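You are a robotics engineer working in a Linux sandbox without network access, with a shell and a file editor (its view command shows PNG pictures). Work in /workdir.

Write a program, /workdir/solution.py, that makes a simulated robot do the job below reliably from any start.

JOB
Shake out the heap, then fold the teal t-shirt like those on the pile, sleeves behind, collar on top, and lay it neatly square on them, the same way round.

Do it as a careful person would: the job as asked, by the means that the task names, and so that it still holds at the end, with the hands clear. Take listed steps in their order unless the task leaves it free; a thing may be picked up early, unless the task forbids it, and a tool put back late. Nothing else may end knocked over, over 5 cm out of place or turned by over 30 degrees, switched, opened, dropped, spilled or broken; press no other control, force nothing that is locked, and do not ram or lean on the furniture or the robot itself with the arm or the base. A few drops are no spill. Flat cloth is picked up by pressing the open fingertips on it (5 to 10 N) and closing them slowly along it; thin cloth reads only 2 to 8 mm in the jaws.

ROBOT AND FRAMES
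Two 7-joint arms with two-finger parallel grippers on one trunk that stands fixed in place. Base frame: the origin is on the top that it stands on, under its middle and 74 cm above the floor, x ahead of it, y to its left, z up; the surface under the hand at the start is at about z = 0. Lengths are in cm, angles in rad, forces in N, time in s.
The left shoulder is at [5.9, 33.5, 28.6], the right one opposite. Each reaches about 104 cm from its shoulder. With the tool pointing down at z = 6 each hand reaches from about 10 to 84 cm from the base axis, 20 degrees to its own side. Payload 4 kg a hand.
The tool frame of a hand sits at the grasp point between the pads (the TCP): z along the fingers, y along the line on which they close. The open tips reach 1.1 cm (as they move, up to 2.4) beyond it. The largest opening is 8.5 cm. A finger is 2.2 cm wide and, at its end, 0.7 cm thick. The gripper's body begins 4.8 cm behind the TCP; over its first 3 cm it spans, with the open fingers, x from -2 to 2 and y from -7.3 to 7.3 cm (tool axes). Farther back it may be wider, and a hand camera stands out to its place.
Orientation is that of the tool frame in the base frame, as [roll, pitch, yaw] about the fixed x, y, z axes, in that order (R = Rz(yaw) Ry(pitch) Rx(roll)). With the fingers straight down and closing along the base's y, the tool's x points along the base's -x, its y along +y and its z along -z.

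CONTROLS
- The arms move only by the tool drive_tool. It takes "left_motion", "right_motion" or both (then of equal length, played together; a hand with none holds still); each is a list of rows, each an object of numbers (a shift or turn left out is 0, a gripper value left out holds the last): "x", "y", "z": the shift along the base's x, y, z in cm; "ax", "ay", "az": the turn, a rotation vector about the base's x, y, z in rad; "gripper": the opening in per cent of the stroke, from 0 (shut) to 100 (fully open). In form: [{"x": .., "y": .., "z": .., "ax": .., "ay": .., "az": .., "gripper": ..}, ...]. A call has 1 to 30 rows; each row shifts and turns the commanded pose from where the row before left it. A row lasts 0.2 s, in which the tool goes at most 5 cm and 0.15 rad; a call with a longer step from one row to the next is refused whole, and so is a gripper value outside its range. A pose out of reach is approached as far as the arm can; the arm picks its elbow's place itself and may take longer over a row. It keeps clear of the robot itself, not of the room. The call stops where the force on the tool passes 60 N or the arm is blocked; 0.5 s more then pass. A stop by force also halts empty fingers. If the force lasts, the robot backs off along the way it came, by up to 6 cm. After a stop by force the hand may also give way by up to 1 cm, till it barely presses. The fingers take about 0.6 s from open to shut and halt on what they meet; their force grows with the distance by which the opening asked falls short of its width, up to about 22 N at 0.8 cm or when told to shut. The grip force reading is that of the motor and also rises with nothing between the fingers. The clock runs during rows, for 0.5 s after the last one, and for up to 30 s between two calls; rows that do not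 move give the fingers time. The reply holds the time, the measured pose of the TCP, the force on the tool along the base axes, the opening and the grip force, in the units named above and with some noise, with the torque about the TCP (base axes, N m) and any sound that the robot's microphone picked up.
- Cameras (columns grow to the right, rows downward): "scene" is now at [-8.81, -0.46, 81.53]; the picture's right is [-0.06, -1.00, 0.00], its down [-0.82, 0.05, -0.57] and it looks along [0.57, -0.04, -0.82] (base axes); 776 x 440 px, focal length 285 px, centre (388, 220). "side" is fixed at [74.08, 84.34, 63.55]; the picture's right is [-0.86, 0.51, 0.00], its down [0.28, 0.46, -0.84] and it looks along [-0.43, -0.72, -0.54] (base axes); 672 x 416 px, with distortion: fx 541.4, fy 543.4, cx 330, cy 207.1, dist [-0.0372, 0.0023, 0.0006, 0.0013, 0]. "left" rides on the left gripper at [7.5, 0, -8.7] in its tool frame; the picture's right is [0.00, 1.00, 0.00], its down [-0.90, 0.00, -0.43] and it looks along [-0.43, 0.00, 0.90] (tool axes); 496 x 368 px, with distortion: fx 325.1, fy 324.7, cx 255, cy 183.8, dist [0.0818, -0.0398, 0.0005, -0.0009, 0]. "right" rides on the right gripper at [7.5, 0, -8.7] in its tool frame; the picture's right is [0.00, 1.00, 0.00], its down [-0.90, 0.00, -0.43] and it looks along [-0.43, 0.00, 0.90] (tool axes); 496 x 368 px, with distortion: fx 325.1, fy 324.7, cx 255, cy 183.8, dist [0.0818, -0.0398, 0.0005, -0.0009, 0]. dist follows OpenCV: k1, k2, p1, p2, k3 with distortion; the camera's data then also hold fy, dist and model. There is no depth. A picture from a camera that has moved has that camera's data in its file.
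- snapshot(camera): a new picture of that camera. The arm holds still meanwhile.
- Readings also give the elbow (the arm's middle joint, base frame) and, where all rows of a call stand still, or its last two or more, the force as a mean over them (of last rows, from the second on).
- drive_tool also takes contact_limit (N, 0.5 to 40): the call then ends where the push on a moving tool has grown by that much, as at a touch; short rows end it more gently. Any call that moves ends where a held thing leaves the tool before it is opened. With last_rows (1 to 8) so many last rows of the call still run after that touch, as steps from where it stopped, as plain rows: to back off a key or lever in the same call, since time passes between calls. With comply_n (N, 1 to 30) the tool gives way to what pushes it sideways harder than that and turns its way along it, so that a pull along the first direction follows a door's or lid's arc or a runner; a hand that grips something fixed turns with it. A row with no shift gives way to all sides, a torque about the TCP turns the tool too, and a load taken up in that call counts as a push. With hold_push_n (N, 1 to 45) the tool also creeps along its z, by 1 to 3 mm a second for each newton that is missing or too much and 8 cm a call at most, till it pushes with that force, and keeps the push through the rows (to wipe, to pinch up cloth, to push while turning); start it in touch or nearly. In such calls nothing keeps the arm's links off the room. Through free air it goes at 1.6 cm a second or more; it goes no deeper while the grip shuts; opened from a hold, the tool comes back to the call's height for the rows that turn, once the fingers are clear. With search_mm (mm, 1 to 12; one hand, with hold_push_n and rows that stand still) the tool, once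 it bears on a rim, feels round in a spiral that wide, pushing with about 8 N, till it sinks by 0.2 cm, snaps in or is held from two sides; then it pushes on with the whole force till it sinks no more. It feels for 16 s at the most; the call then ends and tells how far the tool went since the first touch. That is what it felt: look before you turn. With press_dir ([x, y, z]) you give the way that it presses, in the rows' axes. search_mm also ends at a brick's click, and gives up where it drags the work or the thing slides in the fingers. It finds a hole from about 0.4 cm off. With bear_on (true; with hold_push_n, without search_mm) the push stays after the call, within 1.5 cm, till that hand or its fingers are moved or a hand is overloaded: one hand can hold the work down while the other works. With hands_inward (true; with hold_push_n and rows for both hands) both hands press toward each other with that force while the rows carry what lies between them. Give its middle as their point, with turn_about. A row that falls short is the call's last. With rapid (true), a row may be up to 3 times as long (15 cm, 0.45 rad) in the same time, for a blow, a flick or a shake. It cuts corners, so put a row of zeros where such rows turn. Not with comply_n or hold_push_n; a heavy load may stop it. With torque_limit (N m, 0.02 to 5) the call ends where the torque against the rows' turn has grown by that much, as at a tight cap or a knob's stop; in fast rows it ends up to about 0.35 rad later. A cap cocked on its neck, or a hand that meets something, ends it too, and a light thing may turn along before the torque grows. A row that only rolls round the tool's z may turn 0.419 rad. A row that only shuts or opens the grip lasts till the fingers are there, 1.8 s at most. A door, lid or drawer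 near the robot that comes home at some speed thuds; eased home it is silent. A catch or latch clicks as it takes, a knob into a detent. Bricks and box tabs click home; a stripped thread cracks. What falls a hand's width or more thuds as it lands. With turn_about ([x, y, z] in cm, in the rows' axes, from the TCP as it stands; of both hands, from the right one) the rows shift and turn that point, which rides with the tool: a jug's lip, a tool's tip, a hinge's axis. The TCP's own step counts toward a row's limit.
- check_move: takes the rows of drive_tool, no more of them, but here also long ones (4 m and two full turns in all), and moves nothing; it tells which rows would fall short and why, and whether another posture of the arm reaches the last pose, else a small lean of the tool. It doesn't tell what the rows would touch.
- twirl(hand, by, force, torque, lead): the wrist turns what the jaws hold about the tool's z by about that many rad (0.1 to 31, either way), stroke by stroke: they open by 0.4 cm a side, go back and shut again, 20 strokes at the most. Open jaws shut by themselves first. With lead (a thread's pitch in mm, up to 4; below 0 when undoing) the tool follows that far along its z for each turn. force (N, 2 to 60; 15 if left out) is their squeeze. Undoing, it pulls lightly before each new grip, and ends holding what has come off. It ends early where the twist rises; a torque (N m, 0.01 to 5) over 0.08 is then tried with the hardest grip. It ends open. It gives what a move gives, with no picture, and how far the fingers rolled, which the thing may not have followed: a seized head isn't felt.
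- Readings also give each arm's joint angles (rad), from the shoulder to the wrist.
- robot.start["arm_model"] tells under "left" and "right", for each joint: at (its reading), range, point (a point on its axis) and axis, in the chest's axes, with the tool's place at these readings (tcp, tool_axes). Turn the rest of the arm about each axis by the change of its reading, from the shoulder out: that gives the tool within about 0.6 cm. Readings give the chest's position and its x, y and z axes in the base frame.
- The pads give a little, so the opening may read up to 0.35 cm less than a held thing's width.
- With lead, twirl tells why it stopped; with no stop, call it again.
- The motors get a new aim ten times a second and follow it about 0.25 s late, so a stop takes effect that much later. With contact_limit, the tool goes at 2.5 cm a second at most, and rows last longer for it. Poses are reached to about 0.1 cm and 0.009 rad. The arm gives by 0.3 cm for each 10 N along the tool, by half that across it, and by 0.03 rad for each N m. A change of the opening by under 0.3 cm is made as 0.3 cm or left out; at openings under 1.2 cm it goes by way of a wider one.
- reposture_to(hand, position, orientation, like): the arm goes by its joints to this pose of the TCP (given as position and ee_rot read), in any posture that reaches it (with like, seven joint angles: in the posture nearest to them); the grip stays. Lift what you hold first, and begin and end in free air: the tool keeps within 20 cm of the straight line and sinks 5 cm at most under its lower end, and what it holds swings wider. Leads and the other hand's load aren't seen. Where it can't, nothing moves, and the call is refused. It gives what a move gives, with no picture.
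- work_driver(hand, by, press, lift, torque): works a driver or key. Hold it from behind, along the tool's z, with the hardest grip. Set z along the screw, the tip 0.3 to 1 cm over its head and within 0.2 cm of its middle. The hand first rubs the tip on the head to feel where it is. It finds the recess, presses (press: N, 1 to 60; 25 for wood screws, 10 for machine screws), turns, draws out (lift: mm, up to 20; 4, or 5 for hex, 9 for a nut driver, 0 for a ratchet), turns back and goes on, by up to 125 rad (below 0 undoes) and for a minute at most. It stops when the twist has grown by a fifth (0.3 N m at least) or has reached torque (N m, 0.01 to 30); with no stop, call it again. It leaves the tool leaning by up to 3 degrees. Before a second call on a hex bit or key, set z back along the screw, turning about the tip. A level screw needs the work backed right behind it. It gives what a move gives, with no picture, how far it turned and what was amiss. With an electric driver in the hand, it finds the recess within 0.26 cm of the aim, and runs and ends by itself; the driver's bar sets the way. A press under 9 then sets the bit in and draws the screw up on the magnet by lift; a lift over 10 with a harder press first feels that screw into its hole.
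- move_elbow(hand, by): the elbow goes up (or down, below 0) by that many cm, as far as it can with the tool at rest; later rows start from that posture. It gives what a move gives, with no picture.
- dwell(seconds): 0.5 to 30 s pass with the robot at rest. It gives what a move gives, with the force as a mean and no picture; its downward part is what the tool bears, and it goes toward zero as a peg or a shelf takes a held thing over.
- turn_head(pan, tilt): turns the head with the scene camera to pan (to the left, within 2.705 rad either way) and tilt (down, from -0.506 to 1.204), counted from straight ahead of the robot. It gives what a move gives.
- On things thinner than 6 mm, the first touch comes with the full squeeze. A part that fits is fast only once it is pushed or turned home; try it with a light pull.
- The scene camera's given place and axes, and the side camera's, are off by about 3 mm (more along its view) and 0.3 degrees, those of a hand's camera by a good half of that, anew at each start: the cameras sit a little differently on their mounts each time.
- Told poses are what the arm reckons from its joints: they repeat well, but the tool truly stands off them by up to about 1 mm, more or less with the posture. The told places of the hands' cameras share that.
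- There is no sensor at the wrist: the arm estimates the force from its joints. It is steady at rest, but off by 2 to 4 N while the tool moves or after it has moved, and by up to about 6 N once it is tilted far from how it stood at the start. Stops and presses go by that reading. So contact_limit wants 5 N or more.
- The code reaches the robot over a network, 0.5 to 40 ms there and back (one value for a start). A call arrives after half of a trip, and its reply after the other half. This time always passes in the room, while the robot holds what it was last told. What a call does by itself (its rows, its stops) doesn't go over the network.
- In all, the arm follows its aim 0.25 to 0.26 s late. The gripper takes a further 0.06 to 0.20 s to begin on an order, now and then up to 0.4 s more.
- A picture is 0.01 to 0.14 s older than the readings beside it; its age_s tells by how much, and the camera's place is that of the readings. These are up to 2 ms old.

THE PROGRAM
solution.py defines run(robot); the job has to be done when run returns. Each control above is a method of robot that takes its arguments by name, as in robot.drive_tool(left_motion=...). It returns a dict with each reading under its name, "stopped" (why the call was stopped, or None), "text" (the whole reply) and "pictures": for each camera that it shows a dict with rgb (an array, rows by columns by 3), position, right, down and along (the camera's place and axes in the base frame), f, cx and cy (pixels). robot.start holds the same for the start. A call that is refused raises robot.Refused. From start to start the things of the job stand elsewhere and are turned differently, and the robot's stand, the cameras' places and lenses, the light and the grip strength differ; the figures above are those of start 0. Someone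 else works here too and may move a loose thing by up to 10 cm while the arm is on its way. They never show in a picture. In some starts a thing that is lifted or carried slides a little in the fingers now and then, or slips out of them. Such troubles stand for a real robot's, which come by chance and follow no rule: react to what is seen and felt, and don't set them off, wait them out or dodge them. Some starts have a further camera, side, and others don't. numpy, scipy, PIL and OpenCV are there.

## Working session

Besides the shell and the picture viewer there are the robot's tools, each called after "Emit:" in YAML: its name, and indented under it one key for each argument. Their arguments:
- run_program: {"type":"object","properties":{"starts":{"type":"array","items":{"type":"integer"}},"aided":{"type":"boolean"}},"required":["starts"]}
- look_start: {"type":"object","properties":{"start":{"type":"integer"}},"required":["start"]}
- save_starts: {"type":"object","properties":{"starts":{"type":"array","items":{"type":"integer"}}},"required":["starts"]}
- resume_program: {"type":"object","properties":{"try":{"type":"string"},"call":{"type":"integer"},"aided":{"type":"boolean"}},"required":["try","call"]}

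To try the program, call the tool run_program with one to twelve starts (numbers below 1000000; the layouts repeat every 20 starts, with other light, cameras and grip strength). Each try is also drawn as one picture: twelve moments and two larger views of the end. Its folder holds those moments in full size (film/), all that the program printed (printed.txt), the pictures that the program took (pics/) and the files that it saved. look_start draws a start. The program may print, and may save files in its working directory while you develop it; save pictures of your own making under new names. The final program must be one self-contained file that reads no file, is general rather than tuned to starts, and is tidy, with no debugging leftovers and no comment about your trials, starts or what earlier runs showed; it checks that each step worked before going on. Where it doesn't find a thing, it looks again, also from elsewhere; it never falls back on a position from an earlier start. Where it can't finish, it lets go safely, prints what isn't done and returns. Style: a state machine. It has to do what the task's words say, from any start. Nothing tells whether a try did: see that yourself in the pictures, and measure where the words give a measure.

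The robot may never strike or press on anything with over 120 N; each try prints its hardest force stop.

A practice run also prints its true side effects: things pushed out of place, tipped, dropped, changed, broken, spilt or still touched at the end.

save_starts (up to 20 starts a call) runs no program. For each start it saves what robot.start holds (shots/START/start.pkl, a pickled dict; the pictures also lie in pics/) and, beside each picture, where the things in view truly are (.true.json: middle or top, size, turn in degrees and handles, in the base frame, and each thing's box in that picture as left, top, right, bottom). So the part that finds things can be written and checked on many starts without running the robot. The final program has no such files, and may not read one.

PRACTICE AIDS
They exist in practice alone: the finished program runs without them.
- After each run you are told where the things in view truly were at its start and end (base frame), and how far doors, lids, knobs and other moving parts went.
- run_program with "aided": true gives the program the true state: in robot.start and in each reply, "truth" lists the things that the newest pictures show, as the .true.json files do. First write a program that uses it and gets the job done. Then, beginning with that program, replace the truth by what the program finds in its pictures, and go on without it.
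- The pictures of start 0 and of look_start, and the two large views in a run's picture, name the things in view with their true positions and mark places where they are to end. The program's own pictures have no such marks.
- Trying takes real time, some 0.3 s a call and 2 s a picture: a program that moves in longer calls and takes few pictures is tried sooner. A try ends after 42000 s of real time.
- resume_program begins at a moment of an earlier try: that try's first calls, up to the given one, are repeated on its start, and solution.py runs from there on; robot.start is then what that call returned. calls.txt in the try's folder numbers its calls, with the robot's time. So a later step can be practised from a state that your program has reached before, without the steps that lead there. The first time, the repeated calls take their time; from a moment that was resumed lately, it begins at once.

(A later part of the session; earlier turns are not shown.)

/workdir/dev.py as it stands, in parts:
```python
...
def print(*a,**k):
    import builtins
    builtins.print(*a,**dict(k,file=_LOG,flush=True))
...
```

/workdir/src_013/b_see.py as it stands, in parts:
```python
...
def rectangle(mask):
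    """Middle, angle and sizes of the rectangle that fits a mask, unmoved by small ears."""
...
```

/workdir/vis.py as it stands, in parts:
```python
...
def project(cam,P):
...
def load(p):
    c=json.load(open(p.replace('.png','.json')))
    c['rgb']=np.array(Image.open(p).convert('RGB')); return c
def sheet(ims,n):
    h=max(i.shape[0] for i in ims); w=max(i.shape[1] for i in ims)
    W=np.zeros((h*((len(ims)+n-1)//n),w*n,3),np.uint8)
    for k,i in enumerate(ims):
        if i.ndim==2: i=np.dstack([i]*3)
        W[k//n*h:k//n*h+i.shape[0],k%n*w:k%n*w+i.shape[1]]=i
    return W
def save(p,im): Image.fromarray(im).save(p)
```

Emit:
run_program:
  starts: [0,1,2,3,4,5,7,8,9,10,11,12]
  aided: true

```text
start 0: the program ran to its end; ended at 330 s after 133 calls; force stops 0; side effects: none; picture: runs/013_start0/film.png
truly, at the start (base frame, cm): teal t-shirt middle [35.9, 5.6, 3.5], its own corners (two of the hem, then the upper outer ends) [[30.0, 0.2, 0.2], [34.0, 6.9, 0.1], [44.1, -0.2, 0.1], [26.5, 6.5, 0.4]], the middle of its top edge [46.1, 8.3, 0.2], 17% lying open; folded teal t-shirt middle [29.4, 42.2, 3.9], turned -138.0 degrees; folded teal t-shirt middle [29.3, 41.3, 1.8], turned -139.0 degrees; shirt board middle [28.9, 42.2, 0.4], turned -139.0 degrees
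truly, at the end (base frame, cm): teal t-shirt middle [28.3, 41.5, 5.8], its own corners (two of the hem, then the upper outer ends) [[36.7, 36.3, 4.3], [29.1, 31.4, 4.1], [18.2, 38.4, 3.6], [34.3, 41.3, 5.9]], the middle of its top edge [36.4, 32.1, 3.0], 30% lying open; folded teal t-shirt middle [27.4, 46.9, 3.9], turned -153.0 degrees; folded teal t-shirt middle [29.3, 41.3, 1.8], turned -139.0 degrees; shirt board middle [28.9, 42.2, 0.4], turned -139.0 degrees

start 1: the program ran to its end; ended at 260 s after 135 calls; force stops 0; side effects: none; picture: runs/013_start1/film.png
truly, at the start (base frame, cm): teal t-shirt middle [36.2, 2.9, 3.5], its own corners (two of the hem, then the upper outer ends) [[42.2, 8.3, 0.2], [38.1, 1.6, 0.1], [28.0, 8.7, 0.1], [45.6, 2.0, 0.4]], the middle of its top edge [26.0, 0.2, 0.2], 17% lying open; folded teal t-shirt middle [29.7, 41.0, 3.9], turned -137.0 degrees; folded teal t-shirt middle [29.7, 40.1, 1.8], turned -139.0 degrees; shirt board middle [29.2, 41.0, 0.4], turned -138.0 degrees
truly, at the end (base frame, cm): teal t-shirt middle [28.6, 41.0, 6.1], its own corners (two of the hem, then the upper outer ends) [[38.0, 34.7, 5.6], [33.8, 33.2, 5.8], [20.8, 34.0, 3.5], [28.3, 40.7, 6.4]], the middle of its top edge [36.3, 31.6, 4.2], 27% lying open; folded teal t-shirt middle [28.2, 43.6, 3.9], turned -143.0 degrees; folded teal t-shirt middle [29.6, 40.2, 1.8], turned -139.0 degrees; shirt board middle [29.2, 41.1, 0.4], turned -138.0 degrees

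start 2: the program ran to its end; ended at 301 s after 153 calls; force stops 0; side effects: none; picture: runs/013_start2/film.png
truly, at the start (base frame, cm): teal t-shirt middle [35.9, 5.6, 3.5], its own corners (two of the hem, then the upper outer ends) [[30.0, 0.2, 0.2], [34.0, 6.9, 0.1], [44.1, -0.2, 0.1], [26.5, 6.5, 0.4]], the middle of its top edge [46.1, 8.3, 0.2], 17% lying open; folded teal t-shirt middle [29.0, 41.2, 3.9], turned -122.0 degrees; folded teal t-shirt middle [29.9, 40.8, 1.8], turned -124.0 degrees; shirt board middle [28.5, 41.1, 0.4], turned -123.0 degrees
truly, at the end (base frame, cm): teal t-shirt middle [39.7, -3.1, 0.7], its own corners (two of the hem, then the upper outer ends) [[48.3, 23.4, 0.2], [61.2, 2.4, 0.2], [49.0, -26.7, 0.8], [32.3, -10.9, 1.7]], the middle of its top edge [24.4, -14.8, 0.2], 69% lying open; folded teal t-shirt middle [29.0, 41.2, 3.9], turned -122.0 degrees; folded teal t-shirt middle [29.9, 40.8, 1.8], turned -124.0 degrees; shirt board middle [28.5, 41.1, 0.4], turned -123.0 degrees

start 3: the program ran to its end; ended at 162 s after 164 calls; force stops 0; side effects: camp shirt on the floor; picture: runs/013_start3/film.png
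truly, at the start (base frame, cm): teal t-shirt middle [34.5, 4.4, 3.7], its own corners (two of the hem, then the upper outer ends) [[28.8, 8.3, 0.2], [34.1, 7.3, 0.2], [43.0, -2.7, 0.1], [29.0, 0.9, 0.5]], the middle of its top edge [36.6, 1.5, 5.7], 17% lying open; folded teal t-shirt middle [29.0, 39.8, 3.9], turned -142.0 degrees; folded teal t-shirt middle [28.7, 38.7, 1.8], turned -143.0 degrees; shirt board middle [28.5, 39.9, 0.4], turned -142.0 degrees
truly, at the end (base frame, cm): teal t-shirt middle [39.9, -63.5, -72.5], its own corners (two of the hem, then the upper outer ends) [[31.5, -46.3, -73.8], [57.1, -57.9, -73.5], [26.8, -76.6, -73.7], [44.0, -63.0, -73.9]], the middle of its top edge [40.7, -78.8, -73.8], 34% lying open; folded teal t-shirt middle [29.0, 39.8, 3.9], turned -142.0 degrees; folded teal t-shirt middle [28.7, 38.7, 1.8], turned -143.0 degrees; shirt board middle [28.5, 39.9, 0.4], turned -142.0 degrees

start 4: the program ran to its end; ended at 252 s after 133 calls; force stops 0; side effects: none; picture: runs/013_start4/film.png
truly, at the start (base frame, cm): teal t-shirt middle [37.6, 4.1, 3.7], its own corners (two of the hem, then the upper outer ends) [[43.3, 0.2, 0.2], [38.0, 1.2, 0.2], [29.2, 11.2, 0.1], [43.1, 7.6, 0.5]], the middle of its top edge [35.5, 7.1, 5.7], 16% lying open; folded teal t-shirt middle [31.2, 39.4, 3.9], turned -123.0 degrees; folded teal t-shirt middle [32.1, 38.9, 1.8], turned -124.0 degrees; shirt board middle [30.7, 39.3, 0.4], turned -124.0 degrees
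truly, at the end (base frame, cm): teal t-shirt middle [38.4, 1.2, 0.5], its own corners (two of the hem, then the upper outer ends) [[67.6, -5.2, 0.5], [53.7, 20.5, 0.2], [19.8, 21.7, 0.8], [32.4, -24.7, 1.6]], the middle of its top edge [20.7, -2.4, 0.2], 85% lying open; folded teal t-shirt middle [31.2, 39.4, 3.9], turned -123.0 degrees; folded teal t-shirt middle [32.1, 38.9, 1.8], turned -124.0 degrees; shirt board middle [30.7, 39.3, 0.4], turned -124.0 degrees

start 5: the program ran to its end; ended at 218 s after 103 calls; force stops 0; side effects: none; picture: runs/013_start5/film.png
truly, at the start (base frame, cm): teal t-shirt middle [37.6, 4.1, 3.7], its own corners (two of the hem, then the upper outer ends) [[43.3, 0.2, 0.2], [38.0, 1.2, 0.2], [29.2, 11.2, 0.1], [43.1, 7.6, 0.5]], the middle of its top edge [35.5, 7.1, 5.7], 16% lying open; folded teal t-shirt middle [27.7, 41.2, 3.9], turned -131.0 degrees; folded teal t-shirt middle [28.4, 40.4, 1.8], turned -132.0 degrees; shirt board middle [27.2, 41.2, 0.4], turned -132.0 degrees
truly, at the end (base frame, cm): teal t-shirt middle [27.8, 41.2, 6.0], its own corners (two of the hem, then the upper outer ends) [[37.9, 38.9, 5.8], [29.9, 30.9, 5.8], [28.5, 36.6, 6.1], [37.2, 44.6, 6.0]], the middle of its top edge [35.4, 32.4, 3.1], 31% lying open; folded teal t-shirt middle [26.2, 42.8, 3.9], turned -133.0 degrees; folded teal t-shirt middle [28.3, 40.4, 1.8], turned -133.0 degrees; shirt board middle [27.3, 41.0, 0.4], turned -132.0 degrees

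start 7: the program ran to its end; ended at 314 s after 146 calls; force stops 0; side effects: none; picture: runs/013_start7/film.png
truly, at the start (base frame, cm): teal t-shirt middle [34.5, 4.4, 3.7], its own corners (two of the hem, then the upper outer ends) [[28.8, 8.3, 0.2], [34.1, 7.3, 0.2], [43.0, -2.7, 0.1], [29.0, 0.9, 0.5]], the middle of its top edge [36.6, 1.4, 5.7], 17% lying open; folded teal t-shirt middle [30.2, 38.3, 3.9], turned -138.0 degrees; folded teal t-shirt middle [30.2, 37.3, 1.8], turned -139.0 degrees; shirt board middle [29.7, 38.3, 0.4], turned -138.0 degrees
truly, at the end (base frame, cm): teal t-shirt middle [28.9, -3.4, 0.7], its own corners (two of the hem, then the upper outer ends) [[50.8, -15.5, 1.5], [45.5, -22.6, 1.0], [19.6, 7.8, 1.1], [18.8, 0.2, 1.3]], the middle of its top edge [12.5, 10.6, 0.2], 53% lying open; folded teal t-shirt middle [30.2, 38.3, 3.9], turned -138.0 degrees; folded teal t-shirt middle [30.2, 37.3, 1.8], turned -139.0 degrees; shirt board middle [29.7, 38.3, 0.4], turned -138.0 degrees

start 8: the program ran to its end; ended at 263 s after 130 calls; force stops 0; side effects: none; picture: runs/013_start8/film.png
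truly, at the start (base frame, cm): teal t-shirt middle [36.2, 2.9, 3.5], its own corners (two of the hem, then the upper outer ends) [[42.2, 8.3, 0.2], [38.1, 1.6, 0.1], [28.0, 8.7, 0.1], [45.6, 2.1, 0.4]], the middle of its top edge [26.0, 0.2, 0.2], 17% lying open; folded teal t-shirt middle [27.7, 41.4, 3.9], turned -126.0 degrees; folded teal t-shirt middle [28.7, 40.9, 1.8], turned -127.0 degrees; shirt board middle [27.2, 41.3, 0.4], turned -126.0 degrees
truly, at the end (base frame, cm): teal t-shirt middle [32.9, 5.5, 0.8], its own corners (two of the hem, then the upper outer ends) [[48.7, 30.8, 0.2], [47.4, -1.0, 2.3], [17.5, -9.8, 0.9], [52.2, 2.0, 0.1]], the middle of its top edge [25.9, -9.0, 0.2], 43% lying open; folded teal t-shirt middle [27.7, 41.4, 3.9], turned -126.0 degrees; folded teal t-shirt middle [28.7, 40.9, 1.8], turned -127.0 degrees; shirt board middle [27.2, 41.3, 0.4], turned -126.0 degrees

start 9: the program ran to its end; ended at 350 s after 161 calls; force stops 0; side effects: none; picture: runs/013_start9/film.png
truly, at the start (base frame, cm): teal t-shirt middle [36.2, 2.9, 3.5], its own corners (two of the hem, then the upper outer ends) [[42.2, 8.3, 0.2], [38.1, 1.6, 0.1], [28.0, 8.7, 0.1], [45.6, 2.0, 0.4]], the middle of its top edge [26.0, 0.2, 0.2], 17% lying open; folded teal t-shirt middle [27.9, 43.5, 3.9], turned -136.0 degrees; folded teal t-shirt middle [27.9, 42.7, 1.8], turned -137.0 degrees; shirt board middle [27.4, 43.5, 0.4], turned -136.0 degrees
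truly, at the end (base frame, cm): teal t-shirt middle [27.9, 42.5, 5.9], its own corners (two of the hem, then the upper outer ends) [[36.8, 46.0, 7.0], [26.7, 32.1, 5.4], [36.1, 37.6, 5.6], [29.8, 37.9, 6.3]], the middle of its top edge [36.3, 32.3, 1.2], 32% lying open; folded teal t-shirt middle [27.8, 43.5, 3.9], turned -136.0 degrees; folded teal t-shirt middle [27.9, 42.7, 1.8], turned -137.0 degrees; shirt board middle [27.4, 43.5, 0.4], turned -136.0 degrees

start 10: the program ran to its end; ended at 259 s after 153 calls; force stops 0; side effects: none; picture: runs/013_start10/film.png
truly, at the start (base frame, cm): teal t-shirt middle [37.6, 4.1, 3.7], its own corners (two of the hem, then the upper outer ends) [[43.3, 0.2, 0.2], [38.0, 1.2, 0.2], [29.2, 11.2, 0.1], [43.1, 7.6, 0.5]], the middle of its top edge [35.5, 7.1, 5.7], 16% lying open; folded teal t-shirt middle [30.4, 40.3, 3.9], turned -131.0 degrees; folded teal t-shirt middle [31.1, 39.5, 1.8], turned -132.0 degrees; shirt board middle [29.9, 40.3, 0.4], turned -131.0 degrees
truly, at the end (base frame, cm): teal t-shirt middle [45.7, -2.4, 1.7], its own corners (two of the hem, then the upper outer ends) [[54.2, 6.3, 4.0], [59.8, 10.3, 0.2], [53.7, 10.9, 0.8], [35.2, -19.6, 0.5]], the middle of its top edge [37.9, -3.9, 0.2], 32% lying open; folded teal t-shirt middle [30.4, 40.3, 3.9], turned -131.0 degrees; folded teal t-shirt middle [31.1, 39.5, 1.8], turned -132.0 degrees; shirt board middle [29.9, 40.3, 0.4], turned -131.0 degrees

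start 11: the program ran to its end; ended at 217 s after 120 calls; force stops 0; side effects: none; picture: runs/013_start11/film.png
truly, at the start (base frame, cm): teal t-shirt middle [37.6, 4.1, 3.7], its own corners (two of the hem, then the upper outer ends) [[43.3, 0.2, 0.2], [38.0, 1.2, 0.2], [29.2, 11.2, 0.1], [43.1, 7.6, 0.5]], the middle of its top edge [35.5, 7.0, 5.7], 16% lying open; folded teal t-shirt middle [29.3, 40.3, 3.9], turned -143.0 degrees; folded teal t-shirt middle [28.9, 39.1, 1.8], turned -145.0 degrees; shirt board middle [28.8, 40.4, 0.4], turned -144.0 degrees
truly, at the end (base frame, cm): teal t-shirt middle [28.9, 40.5, 6.1], its own corners (two of the hem, then the upper outer ends) [[41.1, 33.1, 5.9], [31.1, 27.8, 5.8], [32.6, 40.5, 6.0], [31.4, 36.4, 6.1]], the middle of its top edge [36.8, 31.5, 5.6], 27% lying open; folded teal t-shirt middle [29.3, 40.3, 3.9], turned -143.0 degrees; folded teal t-shirt middle [28.9, 39.1, 1.8], turned -145.0 degrees; shirt board middle [28.8, 40.4, 0.4], turned -144.0 degrees

start 12: the program ran to its end; ended at 256 s after 136 calls; force stops 0; side effects: none; picture: runs/013_start12/film.png
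truly, at the start (base frame, cm): teal t-shirt middle [35.9, 5.6, 3.5], its own corners (two of the hem, then the upper outer ends) [[30.0, 0.2, 0.2], [34.0, 6.8, 0.1], [44.1, -0.2, 0.1], [26.5, 6.4, 0.4]], the middle of its top edge [46.1, 8.3, 0.2], 17% lying open; folded teal t-shirt middle [29.2, 39.7, 3.9], turned -131.0 degrees; folded teal t-shirt middle [29.9, 38.9, 1.8], turned -132.0 degrees; shirt board middle [28.7, 39.7, 0.4], turned -132.0 degrees
truly, at the end (base frame, cm): teal t-shirt middle [37.4, 7.0, 1.1], its own corners (two of the hem, then the upper outer ends) [[36.1, -7.6, 0.2], [19.1, -5.7, 1.7], [38.6, 13.4, 0.1], [49.4, 27.0, 0.7]], the middle of its top edge [53.8, 11.2, 0.2], 48% lying open; folded teal t-shirt middle [29.2, 39.7, 3.9], turned -131.0 degrees; folded teal t-shirt middle [29.9, 38.9, 1.8], turned -132.0 degrees; shirt board middle [28.7, 39.7, 0.4], turned -132.0 degrees
```

```bash
cd /workdir; for i in 0 1 2 3 4 5 7 8 9 10 11 12; do echo "== $i: $(grep -E '^END' runs/013_start$i/log.txt | sed 's/ inspect//g; s/fold_//g' | cut -c1-200) | $(grep -E 'GIVEUP|Traceback|DEV' runs/013_start$i/log.txt | tr '\n' ' ') $(grep -E ' clk ' runs/013_start$i/log.txt | tail -1 | cut -c1-30)"; done; cat vs.py pk.py vw.py hg.py | cut -c1-250
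```

```text
== 0: END survey shake shake stretch spread smooth let_go first_side second_side half stack check_stack |   DEV: late, fold now    132 8176s clk 330.2 repos 0 
== 1: END survey shake shake stretch spread smooth first_side second_side half stack check_stack |    134 7430s clk 260.5 drive 7 
== 2: END survey shake shake stretch smooth shake stretch shake let_go spread first_side second_side let_go |   DEV: late, fold now GIVEUP real time    151 7815s clk 300.9 drive 7 
== 3: END survey shake shake stretch smooth let_go let_go let_go let_go let_go let_go let_go let_go let_go let_go let_go let_go let_go let_go let_go let_go let_go let_go let_go let_go let_go let_go let_go l | GIVEUP too many attempts    162 4908s clk 161.9 drive 2 
== 4: END survey shake let_go shake let_go shake stretch smooth shake let_go shake stretch spread |   DEV: split off GIVEUP real time    131 7424s clk 252.4 drive 10
== 5: END survey shake stretch smooth first_side second_side half stack check_stack |    102 6969s clk 218.3 repos 0 
== 7: END survey shake shake stretch let_go shake stretch smooth spread first_side second_side half let_go |   DEV: late, fold now   DEV: split off GIVEUP real time    144 7805s clk 313.9 repos 0 
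== 8: END survey shake shake let_go shake shake let_go shake shake stretch shake let_go shake stretch | GIVEUP real time    128 7468s clk 262.8 repos 0 
== 9: END survey shake shake let_go shake stretch smooth spread first_side second_side half stack check_stack |   DEV: late, fold now    160 8335s clk 349.5 drive 7 
== 10: END survey shake stretch smooth smooth smooth spread first_side let_go |   DEV: late, fold now GIVEUP real time    151 7317s clk 259.0 repos 0 
== 11: END survey shake let_go shake let_go shake stretch smooth first_side second_side half stack check_stack |   DEV: split off    119 6525s clk 217.3 drive 6 
== 12: END survey shake shake stretch spread smooth first_side second_side half let_go shake let_go shake | GIVEUP real time    134 7095s clk 256.4 drive 8 
import sys,glob,pickle
from vis import *
# vs.py batch starts(all or 1,2) after-states ncols scale : views that follow given states
ims=[]
ds=sorted(glob.glob(f'runs/{sys.argv[1]}_start*'),key=lambda d:int(d.split('start')[1]))
if sys.argv[2]!='all': ds=[d for d in ds if d.split('start')[1] in sys.argv[2].split(',')]
for d in ds:
    for f in sorted(glob.glob(f'{d}/view_*.pkl')):
        v=pickle.load(open(f,'rb')); h=[x for x in v['hist'] if x!='let_go']
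        if h[-2] not in sys.argv[3].split(','): continue
        im=v['colour'].astype(np.float32); 
        if v['shirt'] is not None: im*=min(150/np.median(im[v['shirt']][:,1]),1.8)
        im=np.clip(im,0,255).astype(np.uint8); im[~v['seen']]//=3
        if v['T']:
            for k,p in enumerate(v['T']['own_corners']+[v['T']['neck']]):
                cv2.circle(im,(int((p[1]+75)*4),int((p[0]+15)*4)),3,[(255,0,0),(255,0,0),(255,0,255),(255,0,255),(255,255,0)][k],-1)
        im=np.ascontiguousarray(im[60:360,150:450][::-1,::-1]); sc=float(sys.argv[5])
        im=cv2.resize(im,None,fx=sc,fy=sc,interpolation=cv2.INTER_AREA if sc<1 else cv2.INTER_CUBIC)
        cv2.putText(im,f"s{d.split('start')[1]} #{f.split('view_')[1][:2]} {h[-2][:9]}{'!' if v['hist'][-2]=='let_go' else ''} c{v['call']} {v['T'].get('lies_open','')}",(2,12),0,0.42,(255,255,0),1); ims.append(im)
save('v/a.png',sheet(ims,int(sys.argv[4]))); print(len(ims))
import sys,glob
from vis import *
# pk.py run ncols size n1,n2,.. [x y z]: crops of the numbered pictures round a point
d=sys.argv[1]; P=np.array([float(a) for a in sys.argv[5:8]] or [38,10,10]); R=float(sys.argv[8]) if len(sys.argv)>8 else 32; S=int(sys.argv[3]); ims=[]
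for n in sys.argv[4].split(','):
    dd=d
    if ':' in n: dd=d.split('start')[0]+'start'+n.split(':')[0]; n=n.split(':')[1]
    f=glob.glob(f'runs/{dd}/pics/{int(n):03d}_*.png')[0]; c=load(f); u,v=project(c,P); r=c['f']*R/np.linalg.norm(P-c['position'])
    M=np.array([[S/2/r,0,S/2-u*S/2/r],[0,S/2/r,S/2-v*S/2/r]]); im=cv2.warpAffine(c['rgb'],M,(S,S),flags=cv2.INTER_CUBIC)
    cv2.putText(im,'s'+dd.split('start')[1]+' '+f.split('/')[-1][:-4],(2,14),0,0.5,(255,255,0),1); ims.append(im)
save('v/a.png',sheet(ims,int(sys.argv[2])))
import sys,glob,pickle
from vis import *
# vw.py run[,run..] ncols scale [filter]: the laid-flat views that the program saw
ims=[]
for d in sys.argv[1].split(','):
    for f in sorted(glob.glob(f'runs/{d}/view_*.pkl')):
        tag=f.split('view_')[1][:-4]
        if len(sys.argv)>4 and not any(k in tag for k in sys.argv[4].split(',')): continue
        v=pickle.load(open(f,'rb')); im=v['colour'].copy(); im[~v['seen']]//=3
        if v['shirt'] is not None:
            cv2.drawContours(im,cv2.findContours(v['shirt'].astype(np.uint8),0,1)[0],-1,(255,255,255),1)
        if v['T']:
            for k,p in enumerate(v['T']['own_corners']+[v['T']['neck']]):
                cv2.circle(im,(int((p[1]+75)*4),int((p[0]+15)*4)),4,[(255,0,0),(255,0,0),(255,0,255),(255,0,255),(255,255,0)][k],-1)
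        im=np.ascontiguousarray(im[50:390,120:490][::-1,::-1]); sc=float(sys.argv[3])
        im=cv2.resize(im,None,fx=sc,fy=sc,interpolation=cv2.INTER_AREA if sc<1 else cv2.INTER_CUBIC)
        cv2.putText(im,f"{d.split('_')[-1].replace('start','s')} {tag[:9]} c{v['call']}",(2,12),0,0.42,(255,255,0),1); ims.append(im)
save('v/a.png',sheet(ims,int(sys.argv[2]))); print(len(ims))
import sys,glob,pickle,re
from vis import *
# hg.py batch state ncols scale [starts]: hanging views (the program's scene picture in that state), flattened on the plane x=44
ims=[]
for d in sorted(glob.glob(f'runs/{sys.argv[1]}_start*'),key=lambda d:int(d.split('start')[1])):
    if len(sys.argv)>5 and d.split('start')[1] not in sys.argv[5].split(','): continue
    st=None
    for l in open(d+'/log.txt'):
        if l.startswith('STATE'): st=l.split()[1]
        m=re.match(r'  (\d+) snap scene',l)
        if m and st==sys.argv[2]:
            a=pickle.load(open(f'{d}/snap_{int(m[1]):03d}_scene.pkl','rb')); c=a['pictures']['scene']; s=float(sys.argv[4])
            Y,Z=np.meshgrid(np.arange(32,-32,-1/s),np.arange(58,-2,-1/s)); u,v=project(c,np.stack([np.full_like(Y,44),Y,Z],-1))
            im=cv2.remap(c['rgb'],u.astype(np.float32),v.astype(np.float32),cv2.INTER_CUBIC); im=np.clip(im*1.5,0,255).astype(np.uint8)
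            for k,p in enumerate(a['T']['own_corners']+[a['T']['neck']]): cv2.circle(im,(int((32-p[1])*s),int((58-p[2])*s)),3,[(255,0,0),(255,0,0),(255,0,255),(255,0,255),(255,255,0)][k],-1)
            cv2.putText(im,f"s{d.split('start')[1]} c{m[1]}",(2,12),0,0.42,(255,255,0),1); ims.append(im)
save('v/a.png',sheet(ims,int(sys.argv[3]))); print(len(ims))
```

```bash
cd /workdir && python3 vs.py 013 all shake,stretch,spread,smooth 9 0.68; cp v/a.png v/b.png; for i in 0 1 2 3 4 5 7 8 9 10 11 12; do echo "== $i"; grep -E '^(survey|inspect|shake|stretch|spread|smooth|fold|stack|let_go|On the)' runs/013_start$i/log.txt | cut -c1-140 | uniq -c | head -6; done
```

```text
75
== 0
      1 smooth: the right hand holds no cloth
== 1
== 2
      1 shake: the left hand holds no cloth
      1 fold_second_side: a corner of the hem is not flat
== 3
     31 inspect: the shirt is not in view
== 4
      1 shake: the right hand holds no cloth
      2 shake: the left hand holds no cloth
== 5
== 7
      1 stretch: the right hand holds no cloth
      1 fold_half: an arm fell short of its goal
== 8
      3 shake: the left hand holds no cloth
== 9
      1 shake: stopped in row 13 (left hand): the held thing left the tool; the commanded pose is now the measured one
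== 10
      1 fold_first_side: an arm fell short of its goal
== 11
      1 shake: the right hand holds no cloth
      1 shake: the left hand holds no cloth
== 12
      1 fold_half: the left hand holds no cloth
      1 shake: the right hand holds no cloth
```

View /workdir/v/b.png

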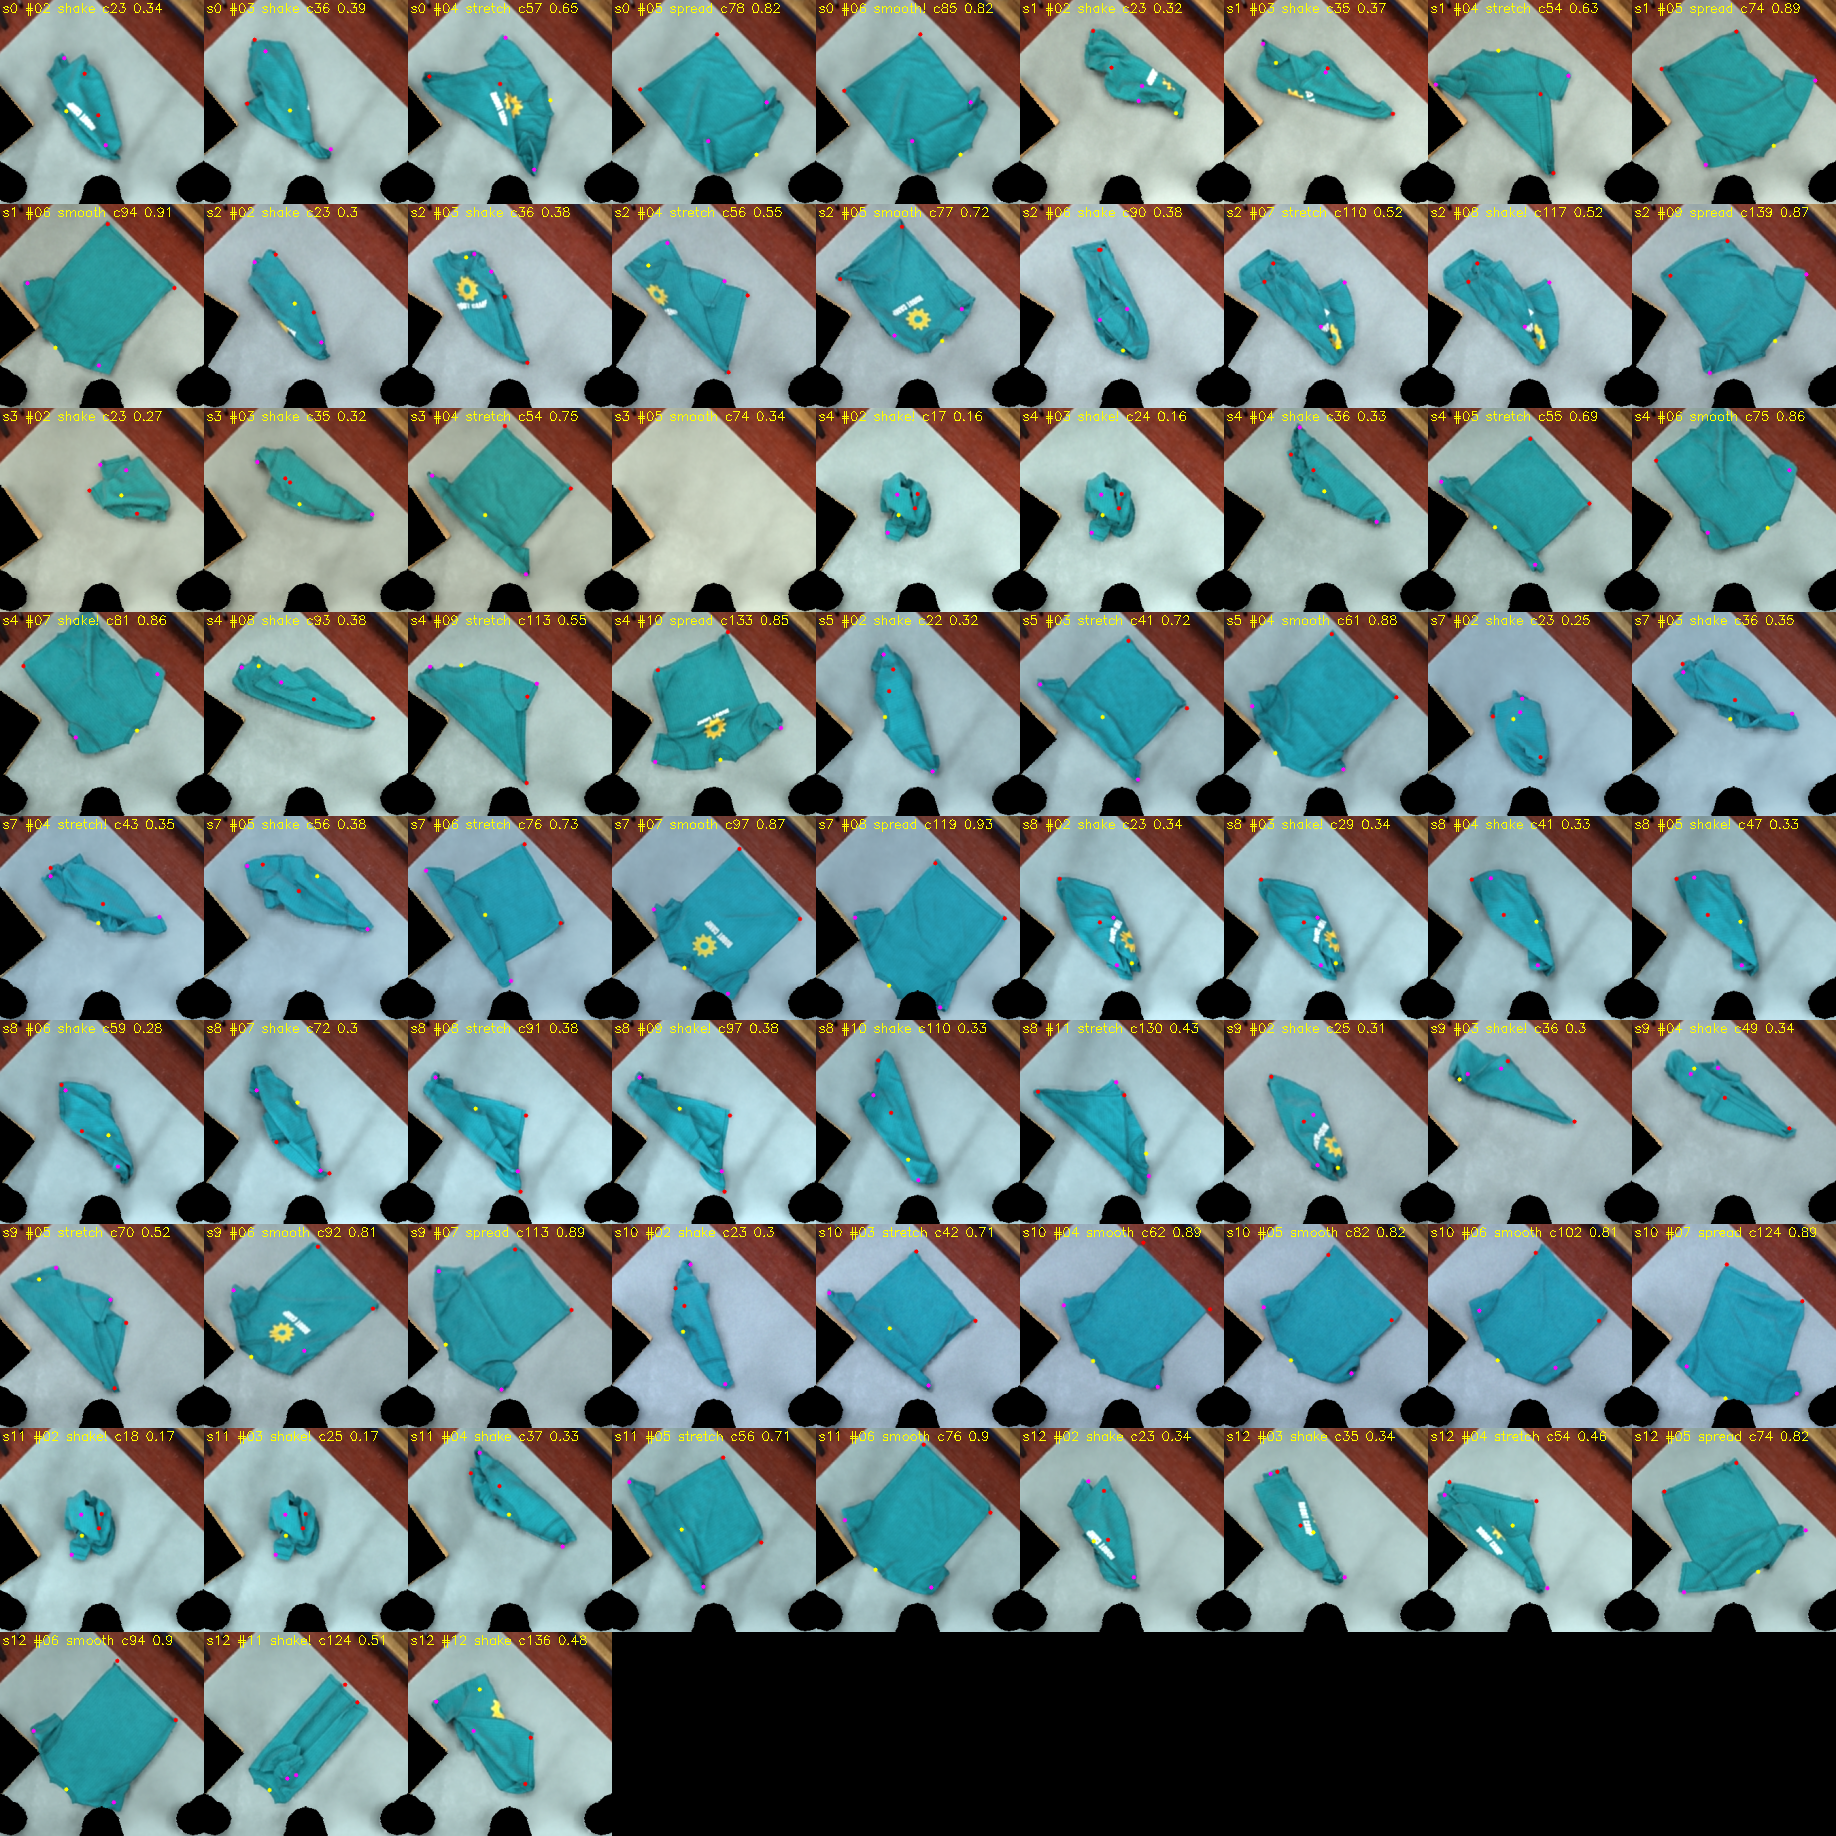

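```bash
cd /workdir && cat > fs.py <<'E'
import sys,glob,pickle,re
from vis import *
# fs.py batch starts scale : overhead hand-camera pictures during folding, one row per start (laid flat, cropped round the shirt)
rows=[]; sc=float(sys.argv[3])
for i in sys.argv[2].split(','):
    d=f'runs/{sys.argv[1]}_start{i}'; st=None; ims=[]; pile=None
    for l in open(d+'/log.txt'):
        if l.startswith('STATE'): st=l.split()[1]
        m=re.match(r'  pile \[(\S+), (\S+)\] collar (\S+) \S+ \S+ top (\S+)',l)
        if m and pile is None: pile=[float(x) for x in m.groups()]
        m=re.match(r'  (\d+) snap (left|right)',l)
        if m and st in sys.argv[4].split(','):
            a=pickle.load(open(f'{d}/snap_{int(m[1]):03d}_{m[2]}.pkl','rb')); c=a['pictures'][m[2]]
            if c['along'][2]>-0.97: continue
            T=a['T']; K=np.array(T['own_corners']); N=np.array(T['neck'])
            if st=='check_stack': mid=np.array(pile[:2]); ang=np.radians(pile[2]); z=6.5; R=19
            elif st=='stack': mid=np.array(T.get('middle',T.get('centre'))[:2]); ang=np.radians(pile[2]); z=1.2; R=19
            else: mid=(K[:2,:2].mean(0)+N[:2])/2; w=N[:2]-K[:2,:2].mean(0); ang=np.arctan2(w[1],w[0]); z=.6; R=28
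            S=int(56*sc); V,U=np.meshgrid(np.linspace(R,-R,S),np.linspace(R,-R,S),indexing='ij'); e=np.array([np.cos(ang),np.sin(ang)]); f=np.array([-e[1],e[0]])
            P=mid+V[...,None]*e+U[...,None]*f; u,v=project(c,np.concatenate([P,np.full((S,S,1),z)],-1))
            im=cv2.remap(c['rgb'],u.astype(np.float32),v.astype(np.float32),cv2.INTER_CUBIC); im=np.clip(im*(140/max(np.median(im[S//3:2*S//3,S//3:2*S//3,1]),70)),0,255).astype(np.uint8)
            for k,p in enumerate(list(K)+[N]):
                q=p[:2]-mid; cv2.circle(im,(int((R-q@f)/2/R*S),int((R-q@e)/2/R*S)),3,[(255,0,0),(255,0,0),(255,0,255),(255,0,255),(255,255,0)][k],-1)
            if st=='check_stack':
                g=lambda x:int((R+x)/2/R*S); cv2.rectangle(im,(g(-10.4),g(-11.6)),(g(10.4),g(11.6)),(255,255,255),1)
            cv2.putText(im,f"s{i} c{m[1]} {st.replace('fold_','')}",(2,12),0,0.45,(255,255,0),1); ims.append(im)
    rows+=ims
save('v/a.png',sheet(rows,int(sys.argv[5]))); print(len(rows))
E
python3 fs.py 013 0,1,5,9,11 6.5 fold_first_side,fold_second_side,fold_half,stack,check_stack 5
```

```text
25
```

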